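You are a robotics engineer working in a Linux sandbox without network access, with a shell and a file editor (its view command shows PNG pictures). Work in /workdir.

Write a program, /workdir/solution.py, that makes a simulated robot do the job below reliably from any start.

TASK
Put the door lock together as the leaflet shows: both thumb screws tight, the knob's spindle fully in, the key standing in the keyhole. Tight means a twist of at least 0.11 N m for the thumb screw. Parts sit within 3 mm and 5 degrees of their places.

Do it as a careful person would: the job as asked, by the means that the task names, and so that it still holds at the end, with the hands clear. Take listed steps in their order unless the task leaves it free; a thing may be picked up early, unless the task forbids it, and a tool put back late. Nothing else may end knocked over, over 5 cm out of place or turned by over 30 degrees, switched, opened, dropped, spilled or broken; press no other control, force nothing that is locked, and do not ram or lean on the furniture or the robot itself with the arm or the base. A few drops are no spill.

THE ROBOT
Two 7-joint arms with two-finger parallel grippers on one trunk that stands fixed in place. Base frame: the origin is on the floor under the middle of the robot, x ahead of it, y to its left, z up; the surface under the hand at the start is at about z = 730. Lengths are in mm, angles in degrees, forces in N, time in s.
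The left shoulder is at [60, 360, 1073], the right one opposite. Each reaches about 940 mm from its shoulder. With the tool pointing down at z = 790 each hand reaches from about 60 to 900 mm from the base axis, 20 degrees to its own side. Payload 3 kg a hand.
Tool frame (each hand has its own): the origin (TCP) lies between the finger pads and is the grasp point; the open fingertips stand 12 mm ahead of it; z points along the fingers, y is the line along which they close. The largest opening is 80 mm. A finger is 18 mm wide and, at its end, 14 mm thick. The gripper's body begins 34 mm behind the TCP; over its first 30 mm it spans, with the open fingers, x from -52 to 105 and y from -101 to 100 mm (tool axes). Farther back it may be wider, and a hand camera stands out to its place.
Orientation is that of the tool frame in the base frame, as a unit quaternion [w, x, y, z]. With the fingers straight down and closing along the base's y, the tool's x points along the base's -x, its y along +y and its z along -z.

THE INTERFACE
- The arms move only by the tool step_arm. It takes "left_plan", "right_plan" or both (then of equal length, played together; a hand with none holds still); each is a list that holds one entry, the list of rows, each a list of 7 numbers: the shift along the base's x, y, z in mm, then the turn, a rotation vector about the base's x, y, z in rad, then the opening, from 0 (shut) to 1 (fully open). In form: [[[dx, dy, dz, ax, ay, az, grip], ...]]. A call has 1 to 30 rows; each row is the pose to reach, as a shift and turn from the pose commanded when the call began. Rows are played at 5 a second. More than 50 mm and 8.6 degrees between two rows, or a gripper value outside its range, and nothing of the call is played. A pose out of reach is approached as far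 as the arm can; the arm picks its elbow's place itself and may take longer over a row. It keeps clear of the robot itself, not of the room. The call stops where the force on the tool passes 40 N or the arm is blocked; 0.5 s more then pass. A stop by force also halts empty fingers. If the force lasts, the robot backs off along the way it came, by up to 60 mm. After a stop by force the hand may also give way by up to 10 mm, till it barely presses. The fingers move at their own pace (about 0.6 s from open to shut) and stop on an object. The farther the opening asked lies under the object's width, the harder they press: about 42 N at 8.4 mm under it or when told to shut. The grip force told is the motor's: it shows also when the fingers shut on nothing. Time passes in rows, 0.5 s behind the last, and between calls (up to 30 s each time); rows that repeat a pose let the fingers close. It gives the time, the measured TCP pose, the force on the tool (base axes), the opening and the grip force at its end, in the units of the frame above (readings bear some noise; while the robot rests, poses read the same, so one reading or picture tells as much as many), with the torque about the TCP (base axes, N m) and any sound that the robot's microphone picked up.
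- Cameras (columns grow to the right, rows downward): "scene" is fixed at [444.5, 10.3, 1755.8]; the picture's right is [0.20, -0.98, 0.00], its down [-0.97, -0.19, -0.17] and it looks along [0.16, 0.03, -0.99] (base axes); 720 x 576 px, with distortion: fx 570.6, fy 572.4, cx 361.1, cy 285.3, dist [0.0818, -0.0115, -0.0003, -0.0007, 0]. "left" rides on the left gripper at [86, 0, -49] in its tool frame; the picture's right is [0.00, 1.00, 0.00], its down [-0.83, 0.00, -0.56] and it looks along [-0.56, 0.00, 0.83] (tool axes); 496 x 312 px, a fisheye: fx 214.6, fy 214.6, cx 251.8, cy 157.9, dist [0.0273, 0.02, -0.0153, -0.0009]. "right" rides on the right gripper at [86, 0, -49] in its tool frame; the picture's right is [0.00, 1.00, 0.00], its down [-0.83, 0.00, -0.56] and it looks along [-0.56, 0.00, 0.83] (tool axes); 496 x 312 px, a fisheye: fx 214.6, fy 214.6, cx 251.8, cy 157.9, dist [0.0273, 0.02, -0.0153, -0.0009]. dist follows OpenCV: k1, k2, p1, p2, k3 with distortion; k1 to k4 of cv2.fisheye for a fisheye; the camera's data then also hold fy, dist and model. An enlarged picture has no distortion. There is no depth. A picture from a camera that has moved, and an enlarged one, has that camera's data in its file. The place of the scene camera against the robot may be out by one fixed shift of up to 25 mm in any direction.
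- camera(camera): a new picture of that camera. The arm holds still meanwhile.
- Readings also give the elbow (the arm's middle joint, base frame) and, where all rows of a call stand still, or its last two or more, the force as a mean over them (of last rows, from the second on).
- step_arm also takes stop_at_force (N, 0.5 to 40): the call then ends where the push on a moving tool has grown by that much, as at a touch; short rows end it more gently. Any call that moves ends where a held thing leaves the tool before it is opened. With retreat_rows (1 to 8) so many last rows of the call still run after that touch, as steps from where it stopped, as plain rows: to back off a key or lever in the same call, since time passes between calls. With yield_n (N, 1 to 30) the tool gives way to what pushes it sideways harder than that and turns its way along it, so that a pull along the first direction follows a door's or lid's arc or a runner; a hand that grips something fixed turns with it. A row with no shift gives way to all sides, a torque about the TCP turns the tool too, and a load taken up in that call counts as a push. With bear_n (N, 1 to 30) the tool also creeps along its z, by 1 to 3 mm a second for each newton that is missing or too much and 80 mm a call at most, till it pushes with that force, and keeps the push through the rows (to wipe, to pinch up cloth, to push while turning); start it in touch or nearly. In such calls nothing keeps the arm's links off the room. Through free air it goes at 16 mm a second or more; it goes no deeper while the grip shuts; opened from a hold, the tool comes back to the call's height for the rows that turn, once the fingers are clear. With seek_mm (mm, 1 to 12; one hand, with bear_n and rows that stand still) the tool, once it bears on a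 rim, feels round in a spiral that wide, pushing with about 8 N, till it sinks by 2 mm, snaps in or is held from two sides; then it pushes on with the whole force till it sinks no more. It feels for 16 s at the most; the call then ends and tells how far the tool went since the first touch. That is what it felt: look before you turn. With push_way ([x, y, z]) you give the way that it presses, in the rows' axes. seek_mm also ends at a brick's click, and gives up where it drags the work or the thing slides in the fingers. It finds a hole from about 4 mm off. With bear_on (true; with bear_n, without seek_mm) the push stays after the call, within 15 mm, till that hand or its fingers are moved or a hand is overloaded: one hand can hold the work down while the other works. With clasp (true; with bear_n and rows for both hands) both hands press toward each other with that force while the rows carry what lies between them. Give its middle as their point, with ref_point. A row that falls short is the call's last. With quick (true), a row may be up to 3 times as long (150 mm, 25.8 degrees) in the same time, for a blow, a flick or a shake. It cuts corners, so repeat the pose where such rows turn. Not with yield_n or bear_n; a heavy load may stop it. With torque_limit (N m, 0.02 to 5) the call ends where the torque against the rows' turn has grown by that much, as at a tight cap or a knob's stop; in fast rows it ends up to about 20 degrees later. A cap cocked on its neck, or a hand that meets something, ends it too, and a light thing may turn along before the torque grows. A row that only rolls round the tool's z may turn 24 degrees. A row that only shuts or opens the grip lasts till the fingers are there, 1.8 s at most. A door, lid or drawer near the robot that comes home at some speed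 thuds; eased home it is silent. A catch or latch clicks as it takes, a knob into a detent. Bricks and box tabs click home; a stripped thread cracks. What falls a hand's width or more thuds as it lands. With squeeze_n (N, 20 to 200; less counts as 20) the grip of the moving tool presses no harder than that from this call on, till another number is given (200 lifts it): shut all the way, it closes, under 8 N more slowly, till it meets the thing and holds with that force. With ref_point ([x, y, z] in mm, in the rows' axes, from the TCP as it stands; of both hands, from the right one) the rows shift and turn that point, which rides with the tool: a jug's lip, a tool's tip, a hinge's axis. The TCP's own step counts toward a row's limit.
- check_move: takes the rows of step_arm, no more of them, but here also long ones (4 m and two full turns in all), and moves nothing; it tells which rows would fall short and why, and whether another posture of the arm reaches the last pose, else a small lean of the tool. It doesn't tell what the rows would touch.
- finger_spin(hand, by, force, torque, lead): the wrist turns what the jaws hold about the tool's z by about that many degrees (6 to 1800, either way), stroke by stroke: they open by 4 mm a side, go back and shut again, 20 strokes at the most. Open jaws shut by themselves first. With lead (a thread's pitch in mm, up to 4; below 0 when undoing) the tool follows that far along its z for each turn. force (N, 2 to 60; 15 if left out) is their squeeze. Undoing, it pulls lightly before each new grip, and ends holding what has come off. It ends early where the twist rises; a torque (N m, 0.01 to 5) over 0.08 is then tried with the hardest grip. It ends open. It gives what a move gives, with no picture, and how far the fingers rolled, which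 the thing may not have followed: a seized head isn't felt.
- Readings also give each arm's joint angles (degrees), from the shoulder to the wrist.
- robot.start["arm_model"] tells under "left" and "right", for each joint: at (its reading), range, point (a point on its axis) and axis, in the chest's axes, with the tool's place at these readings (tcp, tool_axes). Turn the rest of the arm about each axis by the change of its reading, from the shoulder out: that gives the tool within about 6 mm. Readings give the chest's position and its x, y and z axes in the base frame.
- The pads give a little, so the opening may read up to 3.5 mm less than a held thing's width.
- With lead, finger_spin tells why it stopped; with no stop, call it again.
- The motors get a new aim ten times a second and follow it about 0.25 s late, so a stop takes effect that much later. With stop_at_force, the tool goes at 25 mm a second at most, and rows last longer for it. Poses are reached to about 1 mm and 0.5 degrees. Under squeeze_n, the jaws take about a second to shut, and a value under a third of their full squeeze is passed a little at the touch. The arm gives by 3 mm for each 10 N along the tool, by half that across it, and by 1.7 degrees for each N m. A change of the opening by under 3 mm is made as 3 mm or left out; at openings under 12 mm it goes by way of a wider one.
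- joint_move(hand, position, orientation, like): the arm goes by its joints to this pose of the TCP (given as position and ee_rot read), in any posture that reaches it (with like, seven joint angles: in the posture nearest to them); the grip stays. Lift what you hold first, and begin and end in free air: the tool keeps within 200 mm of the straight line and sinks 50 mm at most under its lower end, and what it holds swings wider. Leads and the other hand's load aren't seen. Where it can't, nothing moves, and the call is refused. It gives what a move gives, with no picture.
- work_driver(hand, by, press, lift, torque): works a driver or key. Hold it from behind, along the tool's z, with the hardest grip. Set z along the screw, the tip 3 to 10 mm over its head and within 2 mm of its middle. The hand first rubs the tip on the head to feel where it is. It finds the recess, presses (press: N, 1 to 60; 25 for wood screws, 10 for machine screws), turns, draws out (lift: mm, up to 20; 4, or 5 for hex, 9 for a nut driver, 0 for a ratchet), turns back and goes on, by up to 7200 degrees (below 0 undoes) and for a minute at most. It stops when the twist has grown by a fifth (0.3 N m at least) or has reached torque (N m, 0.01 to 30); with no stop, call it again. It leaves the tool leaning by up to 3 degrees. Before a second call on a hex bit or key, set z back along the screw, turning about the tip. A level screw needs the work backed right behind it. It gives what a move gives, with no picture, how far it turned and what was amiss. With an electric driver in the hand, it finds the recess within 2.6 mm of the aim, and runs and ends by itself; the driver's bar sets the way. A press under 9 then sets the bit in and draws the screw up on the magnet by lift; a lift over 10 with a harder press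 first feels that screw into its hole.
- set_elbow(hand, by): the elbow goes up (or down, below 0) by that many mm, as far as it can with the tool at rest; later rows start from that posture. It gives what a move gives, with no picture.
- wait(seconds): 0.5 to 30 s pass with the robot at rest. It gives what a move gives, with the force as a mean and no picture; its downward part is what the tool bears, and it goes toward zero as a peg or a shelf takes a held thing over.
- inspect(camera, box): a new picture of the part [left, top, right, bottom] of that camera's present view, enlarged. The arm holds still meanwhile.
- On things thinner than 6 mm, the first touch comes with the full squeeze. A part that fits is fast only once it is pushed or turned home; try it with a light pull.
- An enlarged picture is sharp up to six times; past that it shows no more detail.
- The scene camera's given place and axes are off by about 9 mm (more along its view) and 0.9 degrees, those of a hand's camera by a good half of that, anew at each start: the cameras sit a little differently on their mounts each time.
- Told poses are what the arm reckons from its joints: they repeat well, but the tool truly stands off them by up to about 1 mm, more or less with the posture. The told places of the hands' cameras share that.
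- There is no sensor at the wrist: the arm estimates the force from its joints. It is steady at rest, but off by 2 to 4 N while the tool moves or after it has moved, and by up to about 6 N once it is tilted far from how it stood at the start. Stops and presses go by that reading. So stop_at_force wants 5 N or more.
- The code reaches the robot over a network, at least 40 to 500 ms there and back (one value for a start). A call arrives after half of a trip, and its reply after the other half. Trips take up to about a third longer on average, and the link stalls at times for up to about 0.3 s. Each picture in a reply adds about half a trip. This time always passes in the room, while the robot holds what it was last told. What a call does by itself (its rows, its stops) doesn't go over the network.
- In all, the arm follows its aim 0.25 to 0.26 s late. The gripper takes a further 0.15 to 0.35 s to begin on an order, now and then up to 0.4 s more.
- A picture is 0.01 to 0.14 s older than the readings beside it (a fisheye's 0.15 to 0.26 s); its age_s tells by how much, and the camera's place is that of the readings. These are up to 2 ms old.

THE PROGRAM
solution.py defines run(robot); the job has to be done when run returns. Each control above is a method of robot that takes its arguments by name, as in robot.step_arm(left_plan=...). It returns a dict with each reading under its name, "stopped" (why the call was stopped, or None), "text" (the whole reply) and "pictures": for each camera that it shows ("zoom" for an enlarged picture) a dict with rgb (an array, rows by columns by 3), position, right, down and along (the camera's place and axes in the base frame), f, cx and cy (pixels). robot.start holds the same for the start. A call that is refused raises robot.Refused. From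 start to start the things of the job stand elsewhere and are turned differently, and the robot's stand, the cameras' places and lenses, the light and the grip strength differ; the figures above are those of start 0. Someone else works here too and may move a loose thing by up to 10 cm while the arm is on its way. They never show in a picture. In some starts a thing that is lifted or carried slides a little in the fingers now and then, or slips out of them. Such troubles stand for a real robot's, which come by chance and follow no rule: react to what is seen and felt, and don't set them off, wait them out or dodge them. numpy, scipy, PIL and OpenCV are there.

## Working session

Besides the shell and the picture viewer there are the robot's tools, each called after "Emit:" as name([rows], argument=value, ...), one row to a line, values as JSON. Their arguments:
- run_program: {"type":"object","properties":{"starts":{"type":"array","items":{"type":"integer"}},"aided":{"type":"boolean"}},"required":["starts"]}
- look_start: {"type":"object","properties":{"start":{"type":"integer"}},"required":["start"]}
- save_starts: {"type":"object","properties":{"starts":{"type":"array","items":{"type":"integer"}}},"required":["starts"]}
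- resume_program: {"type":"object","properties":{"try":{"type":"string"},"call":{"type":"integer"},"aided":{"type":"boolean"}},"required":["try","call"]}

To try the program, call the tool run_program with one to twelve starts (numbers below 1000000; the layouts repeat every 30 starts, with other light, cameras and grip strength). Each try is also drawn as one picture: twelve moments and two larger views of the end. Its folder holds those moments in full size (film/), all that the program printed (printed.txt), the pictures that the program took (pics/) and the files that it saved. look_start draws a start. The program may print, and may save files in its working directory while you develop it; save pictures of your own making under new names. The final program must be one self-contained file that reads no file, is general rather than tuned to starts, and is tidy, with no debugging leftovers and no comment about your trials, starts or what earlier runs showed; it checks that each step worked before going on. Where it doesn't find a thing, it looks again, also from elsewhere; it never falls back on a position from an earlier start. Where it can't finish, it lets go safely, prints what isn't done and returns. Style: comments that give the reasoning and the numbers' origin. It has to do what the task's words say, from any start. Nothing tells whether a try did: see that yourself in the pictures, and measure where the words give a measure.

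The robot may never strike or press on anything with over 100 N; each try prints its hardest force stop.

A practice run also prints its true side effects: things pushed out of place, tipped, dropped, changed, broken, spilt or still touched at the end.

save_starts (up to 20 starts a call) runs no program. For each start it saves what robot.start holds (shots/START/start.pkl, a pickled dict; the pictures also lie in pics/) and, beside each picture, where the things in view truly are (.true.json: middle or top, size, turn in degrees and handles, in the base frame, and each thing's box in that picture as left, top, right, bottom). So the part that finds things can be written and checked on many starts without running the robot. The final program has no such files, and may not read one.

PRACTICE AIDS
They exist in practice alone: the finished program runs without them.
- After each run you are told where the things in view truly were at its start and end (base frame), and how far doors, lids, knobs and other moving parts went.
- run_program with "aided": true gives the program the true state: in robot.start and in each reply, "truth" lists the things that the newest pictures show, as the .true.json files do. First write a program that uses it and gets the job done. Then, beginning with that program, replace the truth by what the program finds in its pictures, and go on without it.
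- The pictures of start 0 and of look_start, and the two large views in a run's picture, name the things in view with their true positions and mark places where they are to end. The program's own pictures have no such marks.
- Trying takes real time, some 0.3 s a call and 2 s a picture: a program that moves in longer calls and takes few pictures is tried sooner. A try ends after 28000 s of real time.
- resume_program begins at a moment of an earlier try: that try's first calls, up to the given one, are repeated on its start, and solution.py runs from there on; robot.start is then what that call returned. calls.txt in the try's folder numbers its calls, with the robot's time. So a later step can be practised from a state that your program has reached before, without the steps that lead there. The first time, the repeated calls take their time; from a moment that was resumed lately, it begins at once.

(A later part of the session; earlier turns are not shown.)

Emit:
run_program(starts=[207,208,209,210,211,214,225,229])

```text
start 207: the program ran to its end; ended at 1534 s after 883 calls; force stops 0; side effects: none; picture: runs/043_start207/film.png
truly, at the start (base frame, mm): lock case middle [645.0, 38.0, 742.0], turned 94.0 degrees; dead bolt middle [799.0, -6.0, 737.0], turned -87.0 degrees; latch bolt middle [678.0, 241.0, 737.0], turned -68.0 degrees; square-holed follower middle [590.0, 231.0, 739.0], turned 104.0 degrees; latch spring middle [890.0, 52.0, 737.0], turned -62.0 degrees; lock lever middle [801.0, 330.0, 751.0], turned -3.0 degrees; lock lever middle [799.0, 275.0, 751.0], turned -3.0 degrees; lock lever middle [796.0, 220.0, 751.0], turned -3.0 degrees; lock cover middle [869.0, -65.0, 745.0], turned 94.0 degrees; door knob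 middle [731.0, -433.0, 767.0], turned 137.0 degrees; iron key middle [701.0, -219.0, 774.0], turned -75.0 degrees; thumb screw middle [678.0, -132.0, 767.0], turned -75.0 degrees; thumb screw middle [690.0, -176.0, 767.0], turned -75.0 degrees; screw holder middle [697.0, -205.0, 748.0], turned -75.0 degrees; cover holder middle [829.0, -199.0, 739.0], turned -91.0 degrees
truly, at the end (base frame, mm): lock case middle [645.0, 38.0, 742.0], turned 94.0 degrees; dead bolt middle [658.0, 67.0, 740.0], turned 93.0 degrees; latch bolt middle [612.0, 51.0, 740.0], turned 94.0 degrees; square-holed follower middle [627.0, 0.0, 742.0], turned 94.0 degrees; lock lever middle [657.0, 47.0, 737.0], turned 94.0 degrees; lock lever middle [657.0, 47.0, 740.0], turned 94.0 degrees; lock lever middle [657.0, 47.0, 743.0], turned 94.0 degrees; lock cover middle [645.0, 38.0, 758.0], turned 93.0 degrees; door knob middle [632.0, 1.0, 773.0], turned -86.0 degrees; iron key middle [677.0, 48.0, 771.0], turned 94.0 degrees; thumb screw middle [631.0, 97.0, 754.0], turned 96.0 degrees; thumb screw middle [686.0, -20.0, 754.0], turned 170.0 degrees
Trying again: the right hand did not get where it was sent (stopped in row 14 (right hand): the held thing left the tool; the commanded pose is now the measured one).
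Trying again: the right hand did not get where it was sent (stopped in row 26 (right hand): the held thing left the tool; the commanded pose is now the measured one).
Trying again: the left hand did not get where it was sent (stopped in row 16 (left hand): the held thing left the tool; the commanded pose is now the measured one).
Trying again: the lock is not where it was.
The lock is put together.

start 208: the program ran to its end; ended at 785 s after 311 calls; force stops 0; side effects: none; picture: runs/043_start208/film.png
truly, at the start (base frame, mm): lock case middle [711.0, 159.0, 742.0], turned -90.0 degrees; dead bolt middle [568.0, 234.0, 737.0], turned 75.0 degrees; latch bolt middle [682.0, 403.0, 737.0], turned -100.0 degrees; square-holed follower middle [872.0, 120.0, 739.0], turned 19.0 degrees; latch spring middle [543.0, -19.0, 737.0], turned -108.0 degrees; lock lever middle [774.0, 443.0, 751.0], turned 10.0 degrees; lock lever middle [784.0, 389.0, 751.0], turned 10.0 degrees; lock lever middle [794.0, 335.0, 751.0], turned 10.0 degrees; lock cover middle [779.0, -81.0, 755.0], turned -66.0 degrees; door knob middle [563.0, -182.0, 767.0], turned -95.0 degrees; iron key middle [647.0, -122.0, 774.0], turned -87.0 degrees; thumb screw middle [642.0, -32.0, 767.0], turned -87.0 degrees; thumb screw middle [645.0, -77.0, 767.0], turned -87.0 degrees; screw holder middle [646.0, -107.0, 748.0], turned -87.0 degrees; cover holder middle [750.0, -123.0, 739.0], turned -85.0 degrees; lever holder middle [788.0, 390.0, 740.0], turned -80.0 degrees
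truly, at the end (base frame, mm): lock case middle [711.0, 159.0, 742.0], turned -90.0 degrees; dead bolt middle [568.0, 234.0, 737.0], turned 75.0 degrees; latch bolt middle [682.0, 403.0, 737.0], turned -100.0 degrees; square-holed follower middle [872.0, 120.0, 739.0], turned 19.0 degrees; latch spring middle [543.0, -19.0, 737.0], turned -108.0 degrees; lock lever middle [774.0, 443.0, 751.0], turned 10.0 degrees; lock lever middle [784.0, 389.0, 751.0], turned 10.0 degrees; lock lever middle [794.0, 335.0, 751.0], turned 10.0 degrees; lock cover middle [672.0, -279.0, 737.0], turned -180.0 degrees; door knob middle [563.0, -182.0, 767.0], turned -95.0 degrees; iron key middle [647.0, -122.0, 774.0], turned -87.0 degrees; thumb screw middle [642.0, -32.0, 767.0], turned -87.0 degrees; thumb screw middle [645.0, -77.0, 767.0], turned -87.0 degrees
Trying again: the cover is not where it was.
Stopped, because the knob cannot be found. Not done: dead bolt, lever, lever, lever, latch bolt, follower, spring, cover, thumb screw, thumb screw, knob, key.

start 209: the program ran to its end; ended at 1123 s after 644 calls; force stops 0; side effects: none; picture: runs/043_start209/film.png
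truly, at the start (base frame, mm): lock case middle [770.0, 75.0, 742.0], turned -89.0 degrees; dead bolt middle [576.0, 315.0, 737.0], turned -77.0 degrees; latch bolt middle [676.0, 386.0, 737.0], turned -89.0 degrees; square-holed follower middle [648.0, 3.0, 739.0], turned -165.0 degrees; latch spring middle [646.0, 207.0, 737.0], turned 17.0 degrees; lock lever middle [775.0, 323.0, 751.0], turned 6.0 degrees; lock lever middle [780.0, 269.0, 751.0], turned 6.0 degrees; lock lever middle [786.0, 214.0, 751.0], turned 6.0 degrees; lock cover middle [785.0, -227.0, 752.0], turned 36.0 degrees; door knob middle [555.0, -263.0, 767.0], turned 23.0 degrees; iron key middle [640.0, -253.0, 774.0], turned -91.0 degrees; thumb screw middle [642.0, -163.0, 767.0], turned -91.0 degrees; thumb screw middle [641.0, -208.0, 767.0], turned -91.0 degrees; screw holder middle [640.0, -238.0, 748.0], turned -91.0 degrees; cover holder middle [766.0, -163.0, 739.0], turned -86.0 degrees; lever holder middle [784.0, 269.0, 740.0], turned -84.0 degrees
truly, at the end (base frame, mm): lock case middle [661.0, -2.0, 742.0], turned 151.0 degrees; dead bolt middle [643.0, 25.0, 740.0], turned 151.0 degrees; latch bolt middle [632.0, -22.0, 740.0], turned 151.0 degrees; square-holed follower middle [682.0, -37.0, 742.0], turned 151.0 degrees; latch spring middle [636.0, -8.0, 740.0], turned 150.0 degrees; lock lever middle [659.0, 13.0, 737.0], turned 152.0 degrees; lock lever middle [659.0, 13.0, 740.0], turned 152.0 degrees; lock lever middle [659.0, 13.0, 743.0], turned 152.0 degrees; lock cover middle [661.0, -2.0, 758.0], turned 151.0 degrees; door knob middle [684.0, -32.0, 773.0], turned 150.0 degrees; iron key middle [670.0, 31.0, 771.0], turned 150.0 degrees; thumb screw middle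 [603.0, 18.0, 754.0], turned 150.0 degrees; thumb screw middle [731.0, 1.0, 754.0], turned 148.0 degrees; screw holder middle [640.0, -239.0, 748.0], turned -92.0 degrees
Trying again: the follower is not where it was.
The lock is put together.

start 210: the program ran to its end; ended at 242 s after 161 calls; force stops 0; side effects: none; picture: runs/043_start210/film.png
truly, at the start (base frame, mm): lock case middle [725.0, 135.0, 742.0], turned -68.0 degrees; dead bolt middle [623.0, 333.0, 737.0], turned -72.0 degrees; latch bolt middle [714.0, 416.0, 737.0], turned 72.0 degrees; square-holed follower middle [616.0, 204.0, 739.0], turned 152.0 degrees; latch spring middle [756.0, -11.0, 737.0], turned 150.0 degrees; lock lever middle [829.0, 403.0, 751.0], turned -4.0 degrees; lock lever middle [825.0, 348.0, 751.0], turned -4.0 degrees; lock lever middle [821.0, 293.0, 751.0], turned -4.0 degrees; lock cover middle [792.0, -136.0, 755.0], turned 177.0 degrees; door knob middle [570.0, -193.0, 767.0], turned -126.0 degrees; iron key middle [649.0, -186.0, 774.0], turned -90.0 degrees; thumb screw middle [648.0, -96.0, 767.0], turned -90.0 degrees; thumb screw middle [648.0, -141.0, 767.0], turned -90.0 degrees; screw holder middle [649.0, -171.0, 748.0], turned -90.0 degrees; lever holder middle [829.0, 348.0, 740.0], turned -94.0 degrees; cover holder middle [775.0, -149.0, 739.0], turned -78.0 degrees
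truly, at the end (base frame, mm): lock case middle [648.0, 75.0, 742.0], turned 120.0 degrees; dead bolt middle [648.0, 107.0, 740.0], turned 120.0 degrees; latch bolt middle [714.0, 416.0, 737.0], turned 72.0 degrees; square-holed follower middle [616.0, 204.0, 739.0], turned 152.0 degrees; latch spring middle [756.0, -11.0, 737.0], turned 150.0 degrees; lock lever middle [829.0, 403.0, 751.0], turned -4.0 degrees; lock lever middle [656.0, 89.0, 737.0], turned 119.0 degrees; lock lever middle [821.0, 293.0, 751.0], turned -4.0 degrees; lock cover middle [792.0, -136.0, 755.0], turned 177.0 degrees; door knob middle [570.0, -193.0, 767.0], turned -126.0 degrees; iron key middle [649.0, -186.0, 774.0], turned -90.0 degrees; thumb screw middle [648.0, -96.0, 767.0], turned -90.0 degrees; thumb screw middle [648.0, -141.0, 767.0], turned -90.0 degrees
Trying again: the lever has slid too far in the fingers.
Stopped, because there is no place to set the lever down. Not done: lever, lever, lever, latch bolt, follower, spring, cover, thumb screw, thumb screw, knob, key.

start 211: the program ran to its end; ended at 1116 s after 663 calls; force stops 0; side effects: none; picture: runs/043_start211/film.png
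truly, at the start (base frame, mm): lock case middle [693.0, 50.0, 742.0], turned 122.0 degrees; dead bolt middle [599.0, 369.0, 737.0], turned -68.0 degrees; latch bolt middle [689.0, 338.0, 737.0], turned 98.0 degrees; square-holed follower middle [686.0, -128.0, 739.0], turned -162.0 degrees; latch spring middle [611.0, 224.0, 737.0], turned -9.0 degrees; lock lever middle [782.0, 335.0, 751.0], turned 0.0 degrees; lock lever middle [782.0, 280.0, 751.0], turned 0.0 degrees; lock lever middle [782.0, 225.0, 751.0], turned 0.0 degrees; lock cover middle [815.0, -306.0, 746.0], turned -88.0 degrees; door knob middle [567.0, -213.0, 767.0], turned 50.0 degrees; iron key middle [675.0, -305.0, 774.0], turned -108.0 degrees; thumb screw middle [703.0, -219.0, 767.0], turned -108.0 degrees; thumb screw middle [689.0, -262.0, 767.0], turned -108.0 degrees; screw holder middle [680.0, -290.0, 748.0], turned -108.0 degrees; lever holder middle [785.0, 280.0, 740.0], turned -90.0 degrees
truly, at the end (base frame, mm): lock case middle [663.0, 59.0, 742.0], turned -112.0 degrees; dead bolt middle [638.0, 38.0, 740.0], turned -112.0 degrees; latch bolt middle [686.0, 32.0, 740.0], turned -112.0 degrees; square-holed follower middle [695.0, 85.0, 742.0], turned -110.0 degrees; latch spring middle [671.0, 35.0, 740.0], turned -113.0 degrees; lock lever middle [648.0, 56.0, 737.0], turned -112.0 degrees; lock lever middle [648.0, 56.0, 740.0], turned -111.0 degrees; lock lever middle [648.0, 56.0, 743.0], turned -111.0 degrees; lock cover middle [663.0, 60.0, 758.0], turned -112.0 degrees; door knob middle [689.0, 87.0, 773.0], turned -20.0 degrees; iron key middle [627.0, 65.0, 771.0], turned -111.0 degrees; thumb screw middle [650.0, 0.0, 754.0], turned -83.0 degrees; thumb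 screw middle [651.0, 129.0, 754.0], turned -78.0 degrees; screw holder middle [679.0, -291.0, 748.0], turned -108.0 degrees
Trying again: the right hand did not get where it was sent (stopped in row 7 (right hand): the held thing left the tool; the commanded pose is now the measured one).
Trying again: the right hand did not get where it was sent (stopped in row 27 (right hand): the held thing left the tool; the commanded pose is now the measured one).
The lock is put together.

start 214: the program ran to its end; ended at 1317 s after 695 calls; force stops 0; side effects: none; picture: runs/043_start214/film.png
truly, at the start (base frame, mm): lock case middle [695.0, -34.0, 742.0], turned 153.0 degrees; dead bolt middle [669.0, 186.0, 737.0], turned -92.0 degrees; latch bolt middle [735.0, 247.0, 737.0], turned -96.0 degrees; square-holed follower middle [686.0, 86.0, 739.0], turned 177.0 degrees; latch spring middle [890.0, 86.0, 737.0], turned -10.0 degrees; lock lever middle [820.0, 268.0, 751.0], turned 19.0 degrees; lock lever middle [838.0, 215.0, 751.0], turned 19.0 degrees; lock lever middle [855.0, 163.0, 751.0], turned 19.0 degrees; lock cover middle [857.0, -361.0, 746.0], turned 84.0 degrees; door knob middle [712.0, -481.0, 767.0], turned -34.0 degrees; iron key middle [638.0, -293.0, 774.0], turned -105.0 degrees; thumb screw middle [662.0, -207.0, 767.0], turned -105.0 degrees; thumb screw middle [650.0, -250.0, 767.0], turned -105.0 degrees; screw holder middle [642.0, -279.0, 748.0], turned -105.0 degrees; cover holder middle [844.0, -237.0, 739.0], turned -86.0 degrees; lever holder middle [841.0, 217.0, 740.0], turned -71.0 degrees
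truly, at the end (base frame, mm): lock case middle [680.0, -31.0, 742.0], turned -179.0 degrees; dead bolt middle [652.0, -16.0, 740.0], turned -179.0 degrees; latch bolt middle [665.0, -62.0, 740.0], turned -179.0 degrees; square-holed follower middle [716.0, -50.0, 742.0], turned -180.0 degrees; lock lever middle [671.0, -18.0, 737.0], turned -178.0 degrees; lock lever middle [671.0, -18.0, 740.0], turned -178.0 degrees; lock lever middle [671.0, -18.0, 743.0], turned -178.0 degrees; lock cover middle [680.0, -30.0, 758.0], turned -179.0 degrees; door knob middle [716.0, -44.0, 773.0], turned -90.0 degrees; iron key middle [672.0, 2.0, 771.0], turned -179.0 degrees; thumb screw middle [620.0, -42.0, 754.0], turned 178.0 degrees; thumb screw middle [739.0, 7.0, 754.0], turned -178.0 degrees; screw holder middle [642.0, -279.0, 748.0], turned -105.0 degrees
Trying again: the right hand did not get where it was sent (stopped in row 7 (right hand): the held thing left the tool; the commanded pose is now the measured one).
The lock is put together.

start 225: the program ran to its end; ended at 1991 s after 913 calls; force stops 1, the hardest at 81 N; side effects: none; picture: runs/043_start225/film.png
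truly, at the start (base frame, mm): lock case middle [784.0, 48.0, 742.0], turned -82.0 degrees; dead bolt middle [624.0, 63.0, 737.0], turned 41.0 degrees; latch bolt middle [777.0, 196.0, 737.0], turned 9.0 degrees; square-holed follower middle [653.0, 481.0, 739.0], turned 84.0 degrees; latch spring middle [603.0, 218.0, 737.0], turned -148.0 degrees; lock lever middle [792.0, 396.0, 751.0], turned 1.0 degrees; lock lever middle [792.0, 341.0, 751.0], turned 1.0 degrees; lock lever middle [793.0, 286.0, 751.0], turned 1.0 degrees; lock cover middle [787.0, -197.0, 755.0], turned 104.0 degrees; door knob middle [652.0, -317.0, 745.0], turned 127.0 degrees; iron key middle [613.0, -174.0, 774.0], turned -97.0 degrees; thumb screw middle [623.0, -85.0, 767.0], turned -97.0 degrees; thumb screw middle [618.0, -130.0, 767.0], turned -97.0 degrees; screw holder middle [614.0, -160.0, 748.0], turned -97.0 degrees; cover holder middle [788.0, -155.0, 739.0], turned -108.0 degrees; lever holder middle [796.0, 341.0, 740.0], turned -89.0 degrees
truly, at the end (base frame, mm): lock case middle [660.0, 61.0, 742.0], turned 120.0 degrees; dead bolt middle [658.0, 94.0, 740.0], turned 120.0 degrees; latch bolt middle [624.0, 59.0, 740.0], turned 121.0 degrees; square-holed follower middle [661.0, 20.0, 742.0], turned 121.0 degrees; latch spring middle [636.0, 68.0, 740.0], turned 121.0 degrees; lock lever middle [666.0, 75.0, 737.0], turned 121.0 degrees; lock lever middle [666.0, 75.0, 743.0], turned 121.0 degrees; lock lever middle [666.0, 75.0, 740.0], turned 121.0 degrees; lock cover middle [660.0, 61.0, 758.0], turned 120.0 degrees; door knob middle [665.0, 23.0, 773.0], turned -59.0 degrees; iron key middle [685.0, 85.0, 771.0], turned 122.0 degrees; thumb screw middle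 [620.0, 108.0, 754.0], turned 180.0 degrees; thumb screw middle [722.0, 29.0, 754.0], turned 153.0 degrees
Trying again: the right hand did not get where it was sent (stopped in row 21 (right hand): the held thing left the tool; the commanded pose is now the measured one).
Trying again: the left hand did not get where it was sent (stopped in row 8 (left hand): the held thing left the tool; the commanded pose is now the measured one).
Trying again: the fingers closed to 0.0 mm, not on the lever.
Trying again: the fingers met something on the way down to the lever.
Trying again: the fingers met something on the way down to the lever.
Trying again: the fingers closed to 0.0 mm, not on the lever.
Trying again: the left hand did not get where it was sent (stopped in row 7 (left hand): the held thing left the tool; the commanded pose is now the measured one).
Trying again: the follower is not where it was.
The lock is put together.

start 229: the program ran to its end; ended at 380 s after 292 calls; force stops 0; side effects: none; picture: runs/043_start229/film.png
truly, at the start (base frame, mm): lock case middle [655.0, 162.0, 742.0], turned 169.0 degrees; dead bolt middle [636.0, 446.0, 737.0], turned -97.0 degrees; latch bolt middle [798.0, 141.0, 737.0], turned 106.0 degrees; square-holed follower middle [755.0, 542.0, 739.0], turned 142.0 degrees; latch spring middle [704.0, 50.0, 737.0], turned 0.0 degrees; lock lever middle [821.0, 455.0, 751.0], turned 6.0 degrees; lock lever middle [827.0, 400.0, 751.0], turned 6.0 degrees; lock lever middle [833.0, 345.0, 751.0], turned 6.0 degrees; lock cover middle [841.0, 127.0, 746.0], turned 109.0 degrees; door knob middle [683.0, -310.0, 767.0], turned 53.0 degrees; iron key middle [685.0, -150.0, 774.0], turned -102.0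 degrees; thumb screw middle [703.0, -62.0, 767.0], turned -102.0 degrees; thumb screw middle [694.0, -106.0, 767.0], turned -102.0 degrees; screw holder middle [688.0, -135.0, 748.0], turned -102.0 degrees; cover holder middle [820.0, -70.0, 739.0], turned -90.0 degrees
truly, at the end (base frame, mm): lock case middle [635.0, 91.0, 742.0], turned -91.0 degrees; dead bolt middle [620.0, 62.0, 740.0], turned -90.0 degrees; latch bolt middle [798.0, 141.0, 737.0], turned 106.0 degrees; square-holed follower middle [755.0, 542.0, 739.0], turned 142.0 degrees; latch spring middle [776.0, 46.0, 737.0], turned -89.0 degrees; lock lever middle [622.0, 83.0, 737.0], turned -91.0 degrees; lock lever middle [622.0, 83.0, 740.0], turned -91.0 degrees; lock lever middle [622.0, 83.0, 743.0], turned -91.0 degrees; lock cover middle [689.0, 318.0, 737.0], turned 0.0 degrees; door knob middle [683.0, -310.0, 767.0], turned 53.0 degrees; iron key middle [685.0, -150.0, 774.0], turned -102.0 degrees; thumb screw middle [703.0, -62.0, 767.0], turned -102.0 degrees; thumb screw middle [694.0, -106.0, 767.0], turned -102.0 degrees
Trying again: the lever has slid too far in the fingers.
Stopped, because there is no place to set the lever down. Not done: lever, latch bolt, follower, spring, cover, thumb screw, thumb screw, knob, key.
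```

```bash
cd /workdir; for n in 210 229; do echo ---- $n; tail -n 45 runs/043_start$n/log.txt | cut -c1-220; done
```

```text
---- 210
[162s c100] ## checkpoint 0 call 100
[162s c100] == dead bolt left cost 6.0 at [624. 333. 738.] tilt 0 grasp [41.1 -0.  16.5] [ 0. -0.  0. 90.] 46.8 0 wind 30
[170s c103]   fit 180 dead bolt  v1 n465 s0.63 d [-0.12  0.24 -0.1   0.01  0.02 -0.05] sd [0.24 0.21 0.48 0.27 0.29 0.28]
[172s c106]   fit 181 dead bolt  v3 n1360 s0.75 d [ 0.13 -0.04 -0.04  0.08  0.03  0.09] sd [0.17 0.15 0.24 0.21 0.26 0.19]
[180s c112]   fit 182 dead bolt hand v2 n818 s0.84 d [ 0.03  0.1  -0.1  -0.13  0.28 -0.  ] sd [0.31 0.15 0.21 0.14 0.41 0.23]
[180s c112]   fit 183 dead bolt hand v2 n819 s0.86 d [-0.29  0.15  0.25 -0.3  -0.69 -0.22] sd [0.47 0.17 0.3  0.19 0.38 0.31]
[180s c112] insert dead bolt
[189s c116]   fit 184 dead bolt hand v2 n789 s0.82 d [ 0.65 -0.04  1.1   0.61 -0.68  0.21] sd [0.32 0.14 0.27 0.16 0.44 0.21]
[189s c116]   fit 185 dead bolt hand v2 n794 s0.87 d [-0.24  0.07  2.04  0.11 -0.57 -0.2 ] sd [0.45 0.14 0.33 0.22 0.55 0.31]
[189s c116]   fit 186 dead bolt hand v2 n782 s0.87 d [-0.03 -0.01  0.02  0.02  0.07  0.01] sd [0.29 0.13 0.22 0.14 0.45 0.21]
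[189s c116]   held [ 27.23 -13.41  41.76   0.95  -0.49  -0.27] None
[189s c118]   fit 187 case  v2 n1300 s0.79 d [ 0.93 -0.21  1.06 -0.03 -0.06 -0.2 ] sd [0.1  0.16 0.16 0.11 0.09 0.11]
[191s c121]   fit 188 dead bolt hand v2 n806 s0.86 d [-0.1  -0.    0.28 -0.13  0.27  0.04] sd [0.32 0.14 0.25 0.16 0.46 0.23]
[191s c121]   fit 189 dead bolt hand v2 n799 s0.88 d [-0.75  0.07  0.79 -0.4   0.15 -0.3 ] sd [0.41 0.13 0.3  0.18 0.45 0.28]
[191s c121]   fit 190 dead bolt hand v2 n802 s0.89 d [-0.03  0.    0.03 -0.02 -0.06 -0.03] sd [0.28 0.13 0.21 0.14 0.4  0.21]
[191s c121]   held [ 28.04 -12.55  28.07  -0.75   0.03  -0.06] None
[191s c123]   fit 191 case  v2 n1300 s0.81 d [-0.03 -0.04  0.06 -0.02 -0.02  0.01] sd [0.09 0.14 0.11 0.07 0.07 0.1 ]
[196s c127]   fit 192 dead bolt hand v2 n747 s0.85 d [-0.09 -0.    0.22 -0.09 -0.01 -0.02] sd [0.31 0.14 0.23 0.16 0.47 0.22]
[196s c127]   fit 193 dead bolt hand v2 n746 s0.85 d [-0.63  0.09  0.74 -0.37 -0.73 -0.33] sd [0.49 0.14 0.34 0.22 0.55 0.34]
[196s c127]   fit 194 dead bolt hand v2 n732 s0.84 d [-0.04  0.02 -0.02  0.02  0.13 -0.02] sd [0.29 0.13 0.22 0.15 0.43 0.22]
[196s c127]   held [ 27.57 -13.75   3.35   0.12   0.25  -0.13] None
[196s c129]   fit 195 case  v2 n1568 s0.78 d [ 0.04  0.17  0.13 -0.03  0.    0.04] sd [0.12 0.15 0.1  0.07 0.08 0.11]
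[200s c133]   fit 196 case  v2 n1775 s0.81 d [-0.14 -0.03 -0.31  0.01 -0.02 -0.05] sd [0.1  0.15 0.12 0.08 0.07 0.11]
[200s c135]   fit 197 dead bolt  v2 n891 s0.90 d [ 0.4  -0.17  0.06 -0.21  0.04  0.11] sd [0.16 0.16 0.23 0.33 0.41 0.22]
[200s c135] seated dead bolt [-0.37 -0.25  0.06  0.14  0.17  0.11]
[200s c135] ## checkpoint 1 call 135
[200s c135] == lever left cost 4.6 at [828. 347. 751.] tilt 0 grasp [47.  -0.  10.8] [  0.   0.   0. 180.] 30.8 2.5 wind 62
[209s c137]   fit 198 lever  v1 n482 s0.91 d [-1.47  0.49  0.07  0.    0.02 -0.  ] sd [0.32 0.09 0.55 0.3  0.27 0.25]
[210s c139]   fit 199 lever  v2 n1018 s0.86 d [ 0.2  -0.15  0.46 -0.01 -0.05 -0.01] sd [0.22 0.08 0.24 0.29 0.19 0.21]
[217s c144]   fit 200 lever hand v1 n507 s0.86 d [-0.25  0.07 -0.39 -0.11  0.09  0.52] sd [0.4  0.12 0.26 0.54 0.24 0.27]
[217s c144]   fit 201 lever hand v1 n511 s0.87 d [-0.4   0.06 -0.33 -0.55  0.08  0.56] sd [1.04 0.14 0.68 0.92 0.41 0.28]
[217s c144] insert lever
[224s c146]   fit 202 lever hand v1 n494 s0.90 d [ 0.01  0.04  0.   -0.11  0.01  0.08] sd [0.39 0.13 0.26 0.55 0.23 0.27]
[224s c146]   fit 203 lever hand v1 n485 s0.92 d [-0.16  0.03  0.11 -0.63 -0.04  0.09] sd [1.07 0.14 0.7  0.9  0.4  0.28]
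[224s c146]   held [-17.87 -12.17  43.11  -0.05  -0.06  -0.39] None
[224s c148]   fit 204 case  v2 n1053 s0.77 d [ 0.11  0.23 -0.11 -0.01 -0.01 -0.08] sd [0.09 0.12 0.12 0.1  0.11 0.12]
[226s c150]   fit 205 lever hand v1 n487 s0.90 d [-0.03 -0.01  0.03 -0.07 -0.1  -0.02] sd [0.39 0.13 0.26 0.54 0.23 0.29]
[226s c150]   fit 206 lever hand v1 n487 s0.91 d [-0.58 -0.01  0.37 -0.51 -0.27  0.04] sd [1.03 0.14 0.68 0.85 0.39 0.31]
[226s c150]   held [-18.61 -13.47  28.83  -0.09  -0.03   0.22] None
[226s c152]   fit 207 case  v2 n1052 s0.76 d [ 0.12  0.09  0.18  0.    0.   -0.01] sd [0.1  0.12 0.1  0.08 0.08 0.11]
[226s c152] TROUBLE the lever has slid too far in the fingers
[231s c156] STUCK there is no place to set the lever down
[234s c157]   ! step_arm {'stop_at_force': 7} stopped in row 5 (left hand): the force on the tool changed by as much as was asked
[240s c160] unwind left 69
[242s c161] unwound 15
---- 229
[308s c227] ## checkpoint 2 call 227
[308s c227] == lever left cost 2.6 at [825. 398. 751.] tilt 0 grasp [47.   0.  10.8] [ 0. -0.  0.  0.] 30.8 2.5 wind 61
[314s c229]   fit 246 lever  v1 n375 s0.73 d [ 2.99  0.71 -0.22 -0.    0.04  0.78] sd [0.29 0.11 0.6  0.3  0.29 0.27]
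[316s c231]   fit 247 lever  v2 n724 s0.61 d [-0.04  0.36 -0.53 -0.    0.03 -0.41] sd [0.24 0.1  0.49 0.3  0.29 0.24]
[323s c236]   fit 248 lever hand v1 n431 s0.85 d [ 0.1   0.03 -0.11 -0.02 -0.86 -0.33] sd [0.29 0.16 0.26 0.56 0.54 0.29]
[323s c236]   fit 249 lever hand v1 n438 s0.87 d [ 0.32  0.03 -0.24 -0.05 -1.17 -0.34] sd [0.4  0.18 0.37 1.05 0.68 0.3 ]
[323s c236] insert lever
[328s c238]   fit 250 lever hand v1 n478 s0.87 d [ 0.21 -0.02 -0.1  -0.03 -0.25  0.  ] sd [0.28 0.15 0.26 0.55 0.51 0.27]
[328s c238]   fit 251 lever hand v1 n480 s0.89 d [ 0.53 -0.07 -0.39 -0.11  0.1  -0.03] sd [0.4  0.16 0.36 1.05 0.66 0.27]
[328s c238]   held [-19.04 -11.79  43.89  -0.06  -0.32  -0.21] None
[328s c242]   fit 252 case  v4 n1588 s0.80 d [-0.06 -0.11 -0.01  0.02  0.01 -0.07] sd [0.06 0.08 0.08 0.09 0.12 0.06]
[331s c244]   fit 253 lever hand v1 n474 s0.85 d [ 0.04  0.02 -0.08 -0.01 -0.07  0.03] sd [0.27 0.14 0.26 0.57 0.51 0.25]
[331s c244]   fit 254 lever hand v1 n472 s0.84 d [ 0.57 -0.   -0.57 -0.07  0.7   0.07] sd [0.46 0.16 0.41 1.17 0.75 0.27]
[331s c244]   fit 255 lever hand v1 n479 s0.84 d [ 0.02  0.01 -0.02 -0.01  0.02  0.  ] sd [0.29 0.15 0.26 0.57 0.52 0.25]
[331s c244]   held [-18.51 -12.74  27.61   0.33  -0.14  -0.18] None
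[331s c249]   fit 256 case  v5 n1553 s0.77 d [ 0.13  0.21 -0.04 -0.03  0.    0.04] sd [0.05 0.07 0.06 0.06 0.09 0.05]
[335s c251]   fit 257 lever hand v1 n451 s0.86 d [ 0.06 -0.01 -0.12 -0.05 -0.06  0.03] sd [0.28 0.15 0.27 0.55 0.53 0.25]
[335s c251]   fit 258 lever hand v1 n443 s0.88 d [ 0.44 -0.02 -0.47 -0.2   0.53 -0.02] sd [0.44 0.17 0.41 1.02 0.75 0.27]
[335s c251]   fit 259 lever hand v1 n446 s0.87 d [ 0.01 -0.01 -0.01 -0.02  0.01 -0.  ] sd [0.28 0.15 0.26 0.55 0.52 0.25]
[335s c251]   held [-18.02 -13.    11.6   -0.36   0.05  -0.22] None
[335s c256]   fit 260 case  v5 n1596 s0.77 d [-0.01  0.19 -0.02 -0.02 -0.01 -0.06] sd [0.06 0.07 0.05 0.06 0.07 0.07]
[340s c263]   fit 261 case  v5 n1804 s0.79 d [-0.12 -0.1  -0.02  0.01 -0.    0.01] sd [0.05 0.08 0.07 0.06 0.09 0.05]
[340s c264]   fit 262 lever  v1 n493 s0.84 d [-0.12  0.06  0.26  0.03 -0.03  0.1 ] sd [0.11 0.37 0.59 0.68 0.89 0.29]
[340s c264] seated lever [-0.05 -0.17  0.27  0.03  0.03  0.1 ]
[340s c264] ## checkpoint 3 call 264
[340s c264] == lever left cost 5.1 at [831. 343. 751.] tilt 0 grasp [47.   0.  10.8] [ 0. -0.  0.  0.] 30.8 2.5 wind 61
[345s c266]   fit 263 lever  v1 n347 s0.75 d [ 2.28  0.59  0.17  0.   -0.02  0.26] sd [0.22 0.12 0.53 0.3  0.29 0.31]
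[347s c268]   fit 264 lever  v2 n700 s0.67 d [ 0.15 -0.1  -1.09 -0.01  0.05 -0.08] sd [0.2  0.08 0.46 0.3  0.29 0.2 ]
[354s c273]   fit 265 lever hand v1 n438 s0.84 d [ 0.19  0.07 -0.17  0.01 -1.17 -0.03] sd [0.3  0.17 0.26 0.56 0.55 0.3 ]
[354s c273]   fit 266 lever hand v1 n441 s0.86 d [ 0.42  0.07 -0.34  0.05 -1.36 -0.04] sd [0.46 0.18 0.41 1.11 0.7  0.31]
[354s c273] insert lever
[360s c275]   fit 267 lever hand v1 n475 s0.86 d [ 0.19 -0.03 -0.1   0.01 -0.21 -0.01] sd [0.3  0.15 0.26 0.55 0.53 0.27]
[360s c275]   fit 268 lever hand v1 n472 s0.89 d [ 0.66 -0.09 -0.48  0.1   0.18 -0.05] sd [0.38 0.16 0.35 1.05 0.64 0.26]
[360s c275]   held [-19.09 -11.77  43.21  -0.32  -0.43   0.01] None
[360s c279]   fit 269 case  v4 n1592 s0.79 d [ 0.06 -0.26 -0.07 -0.01 -0.    0.01] sd [0.06 0.09 0.08 0.09 0.12 0.07]
[362s c281]   fit 270 lever hand v1 n474 s0.83 d [ 0.09  0.01 -0.09  0.   -0.08 -0.05] sd [0.29 0.15 0.26 0.57 0.53 0.26]
[362s c281]   fit 271 lever hand v1 n482 s0.84 d [ 0.87 -0.01 -0.81  0.04  1.02 -0.06] sd [0.44 0.17 0.4  1.16 0.74 0.27]
[362s c281]   fit 272 lever hand v1 n482 s0.84 d [ 0.02  0.   -0.01 -0.    0.02  0.01] sd [0.28 0.16 0.26 0.57 0.53 0.26]
[362s c281]   held [-18.14 -13.4   28.03   0.1   -0.24   0.06] None
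[362s c286]   fit 273 case  v5 n1573 s0.78 d [ 0.12  0.53  0.07  0.03 -0.    0.03] sd [0.05 0.07 0.06 0.06 0.09 0.05]
[362s c286] TROUBLE the lever has slid too far in the fingers
[365s c287] STUCK there is no place to set the lever down
[368s c288]   ! step_arm {'stop_at_force': 7} stopped in row 7 (left hand): the force on the tool changed by as much as was asked
[375s c291] unwind left 250
[380s c292] unwound 22
```

```bash
cd /workdir && grep -v '  fit' runs/043_start208/log.txt | cut -c1-260; echo; grep -n -i -E 'force|TROUBLE' runs/043_start225/log.txt | grep -v '  fit' | cut -c1-300
```

```text
[80s c45] calibrated right [ -2.81  -2.71 -12.71   0.5    0.06  -0.18] [712.26 159.6  725.28] -90.0 True
[102s c53] calibrated left [-4.73  1.08 -1.13 -0.43  0.22  0.11] [711.64 158.76 730.44] -90.0 True
[157s c71] found [('leaflet', [1041.0, 234.0, 862.0], -2), ('case', [712.0, 159.0, 743.0], -90), ('cover', [782.0, -81.0, 754.0], -65), ('screw holder', [649.0, -108.0, 746.0], -86), ('thumb screw', [643.0, -34.0, 765.0], -86), ('thumb screw', [646.0, -78.0, 7
[180s c83] unwind left 95
[182s c84] unwound 16
[225s c103] examined knob [ 570.   -180.    764.56] -> [ 563.97 -180.61  764.87] tilt 2 s 0.47
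[254s c111] examined knob [584.   230.   778.21] -> [584.   230.   778.21] tilt 108 s 0.0
[282s c118] examined knob [930.   124.   765.77] -> [954.77 141.99 771.97] tilt 174 s 0.28
[282s c118] == cover right cost 4.9 at [782. -81. 754.] tilt 2 grasp [-36.05  15.05  18.3 ] [  -0.    0.    0. -113.] 34.2 0.5 wind 7
[298s c119] unwind left 62
[299s c120] unwound 15
[307s c128] TROUBLE the cover is not where it was
[313s c130] find again case [711.63 158.76 742.57]
[348s c144] examined case [711.63 158.76 742.57] -> [711.5  158.81 741.75] tilt 0 s 0.68
[348s c144] found again case [711.5  158.81 741.75] tilt 0
[348s c144] find again cover [777.8  -80.28 750.24]
[368s c152] examined cover [777.8  -80.28 750.24] -> [779.69 -80.25 751.95] tilt 2 s 0.52
[414s c171] examined cover [781.8  -78.28 743.76] -> [779.81 -79.9  750.17] tilt 1 s 0.53
[441s c179] examined cover [ 771.8  -110.28  743.76] -> [779.54 -80.53 750.81] tilt 1 s 0.52
[469s c186] examined cover [809.8  -94.28 734.76] -> [780.29 -80.34 752.95] tilt 2 s 0.49
[469s c186] found again cover [779.81 -79.9  750.17] tilt 1
[542s c217] examined knob [ 570.   -180.    764.56] -> [ 564.15 -181.56  764.8 ] tilt 3 s 0.46
[571s c225] examined knob [586.   232.   778.21] -> [586.   232.   778.21] tilt 108 s 0.0
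[600s c234] examined knob [ 668.   -548.    792.21] -> [ 668.   -548.    792.21] tilt 108 s 0.0
[600s c234] == cover right cost 6.0 at [780. -80. 750.] tilt 1 grasp [-36.05  15.05  18.3 ] [  -0.    0.    0. -113.] 34.2 0.5 wind 34
[628s c251] set_down cover [ 670. -278.  728.] tilt 0
[712s c293] examined knob [ 570.   -180.    764.56] -> [ 565.15 -181.45  764.8 ] tilt 5 s 0.48
[741s c301] examined knob [584.   230.   778.21] -> [584.   230.   778.21] tilt 108 s 0.0
[755s c302] unwind left 71
[757s c303] unwound 16
[771s c310] examined knob [ 668.   -548.    792.21] -> [ 668.   -548.    792.21] tilt 108 s 0.0
[771s c310] STUCK the knob cannot be found

203:[245s c121] TROUBLE the right hand did not get where it was sent (stopped in row 21 (right hand): the held thing left the tool; the commanded pose is now the measured one)
279:[463s c245] TROUBLE the left hand did not get where it was sent (stopped in row 8 (left hand): the held thing left the tool; the commanded pose is now the measured one)
354:[602s c309] TROUBLE the fingers closed to 0.0 mm, not on the lever
407:[666s c330]   ! step_arm {'stop_at_force': 7} stopped in row 6 (left hand): the force on the tool changed by as much as was asked
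408:[666s c330] TROUBLE the fingers met something on the way down to the lever
461:[729s c351]   ! step_arm {'stop_at_force': 7} stopped in row 7 (left hand): the force on the tool changed by as much as was asked
462:[729s c351] TROUBLE the fingers met something on the way down to the lever
515:[815s c387]   ! step_arm {} stops so far: 1, the hardest at 81 N | stopped in row 1 (left hand): the force on the tool passed its limit at 81 N (the readings are from after the stop); the commanded pose is now the measured one
516:[815s c387] TROUBLE the fingers closed to 0.0 mm, not on the lever
586:[897s c422]   ! step_arm {'stop_at_force': 7} stops so far: 1, the hardest at 81 N
598:[918s c432]   ! step_arm {'stop_at_force': 7} stops so far: 1, the hardest at 81 N
608:[939s c441]   ! step_arm {'stop_at_force': 7} stops so far: 1, the hardest at 81 N
626:[960s c459]   ! step_arm {'stop_at_force': 7} stops so far: 1, the hardest at 81 N
647:[991s c482]   ! step_arm {'stop_at_force': 7} stops so far: 1, the hardest at 81 N
654:[1000s c489] TROUBLE the left hand did not get where it was sent (stopped in row 7 (left hand): the held thing left the tool; the commanded pose is now the measured one)
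727:[1082s c528]   ! step_arm {'stop_at_force': 7} stops so far: 1, the hardest at 81 N
738:[1098s c541]   ! step_arm {'stop_at_force': 7} stops so far: 1, the hardest at 81 N
748:[1118s c550]   ! step_arm {'stop_at_force': 7} stops so far: 1, the hardest at 81 N
765:[1134s c561]   ! step_arm {'stop_at_force': 7} stops so far: 1, the hardest at 81 N | stopped in row 5 (left hand): the force on the tool changed by as much as was asked
784:[1154s c573] TROUBLE the follower is not where it was
962:[1261s c614]   ! step_arm {'stop_at_force': 7} stops so far: 1, the hardest at 81 N
984:[1293s c633]   ! step_arm {'stop_at_force': 7} stops so far: 1, the hardest at 81 N
1006:[1320s c652]   ! step_arm {'stop_at_force': 7} stops so far: 1, the hardest at 81 N
1027:[1342s c667]   ! step_arm {'stop_at_force': 7} stops so far: 1, the hardest at 81 N
1076:[1396s c704]   ! step_arm {'stop_at_force': 7} stops so far: 1, the hardest at 81 N
1093:[1425s c733]   ! step_arm {'stop_at_force': 7} stops so far: 1, the hardest at 81 N
1111:[1458s c759]   ! step_arm {'stop_at_force': 7} stops so far: 1, the hardest at 81 N
1128:[1479s c776]   ! step_arm {'stop_at_force': 7} stops so far: 1, the hardest at 81 N | stopped in row 7 (left hand): the force on the tool changed by as much as was asked
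1131:[1479s c777]   held [60.25 10.32 19.17 -0.05 -0.13 59.87] stopped in row 7 (left hand): the force on the tool changed by as much as was asked; the commanded pose now lies on the row's line, as far along as the tool got
1143:[1500s c795]   ! step_arm {'stop_at_force': 7} stops so far: 1, the hardest at 81 N
1159:[1671s c808]   ! step_arm {'stop_at_force': 7} stops so far: 1, the hardest at 81 N
1176:[1691s c821]   ! step_arm {'stop_at_force': 7} stops so far: 1, the hardest at 81 N | stopped in row 7 (left hand): the force on the tool changed by as much as was asked
1179:[1691s c822]   held [-60.19 -36.64  19.22  -0.19  -0.22  30.21] stopped in row 7 (left hand): the force on the tool changed by as much as was asked; the commanded pose now lies on the row's line, as far along as the tool got
1191:[1711s c837]   ! step_arm {'stop_at_force': 7} stops so far: 1, the hardest at 81 N
1208:[1894s c852]   ! step_arm {'stop_at_force': 7} stops so far: 1, the hardest at 81 N
1229:[1926s c872]   ! step_arm {'stop_at_force': 7} stops so far: 1, the hardest at 81 N
1247:[1951s c888]   ! step_arm {'stop_at_force': 7} stops so far: 1, the hardest at 81 N
1266:[1976s c903]   ! step_arm {'stop_at_force': 7} stops so far: 1, the hardest at 81 N
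```

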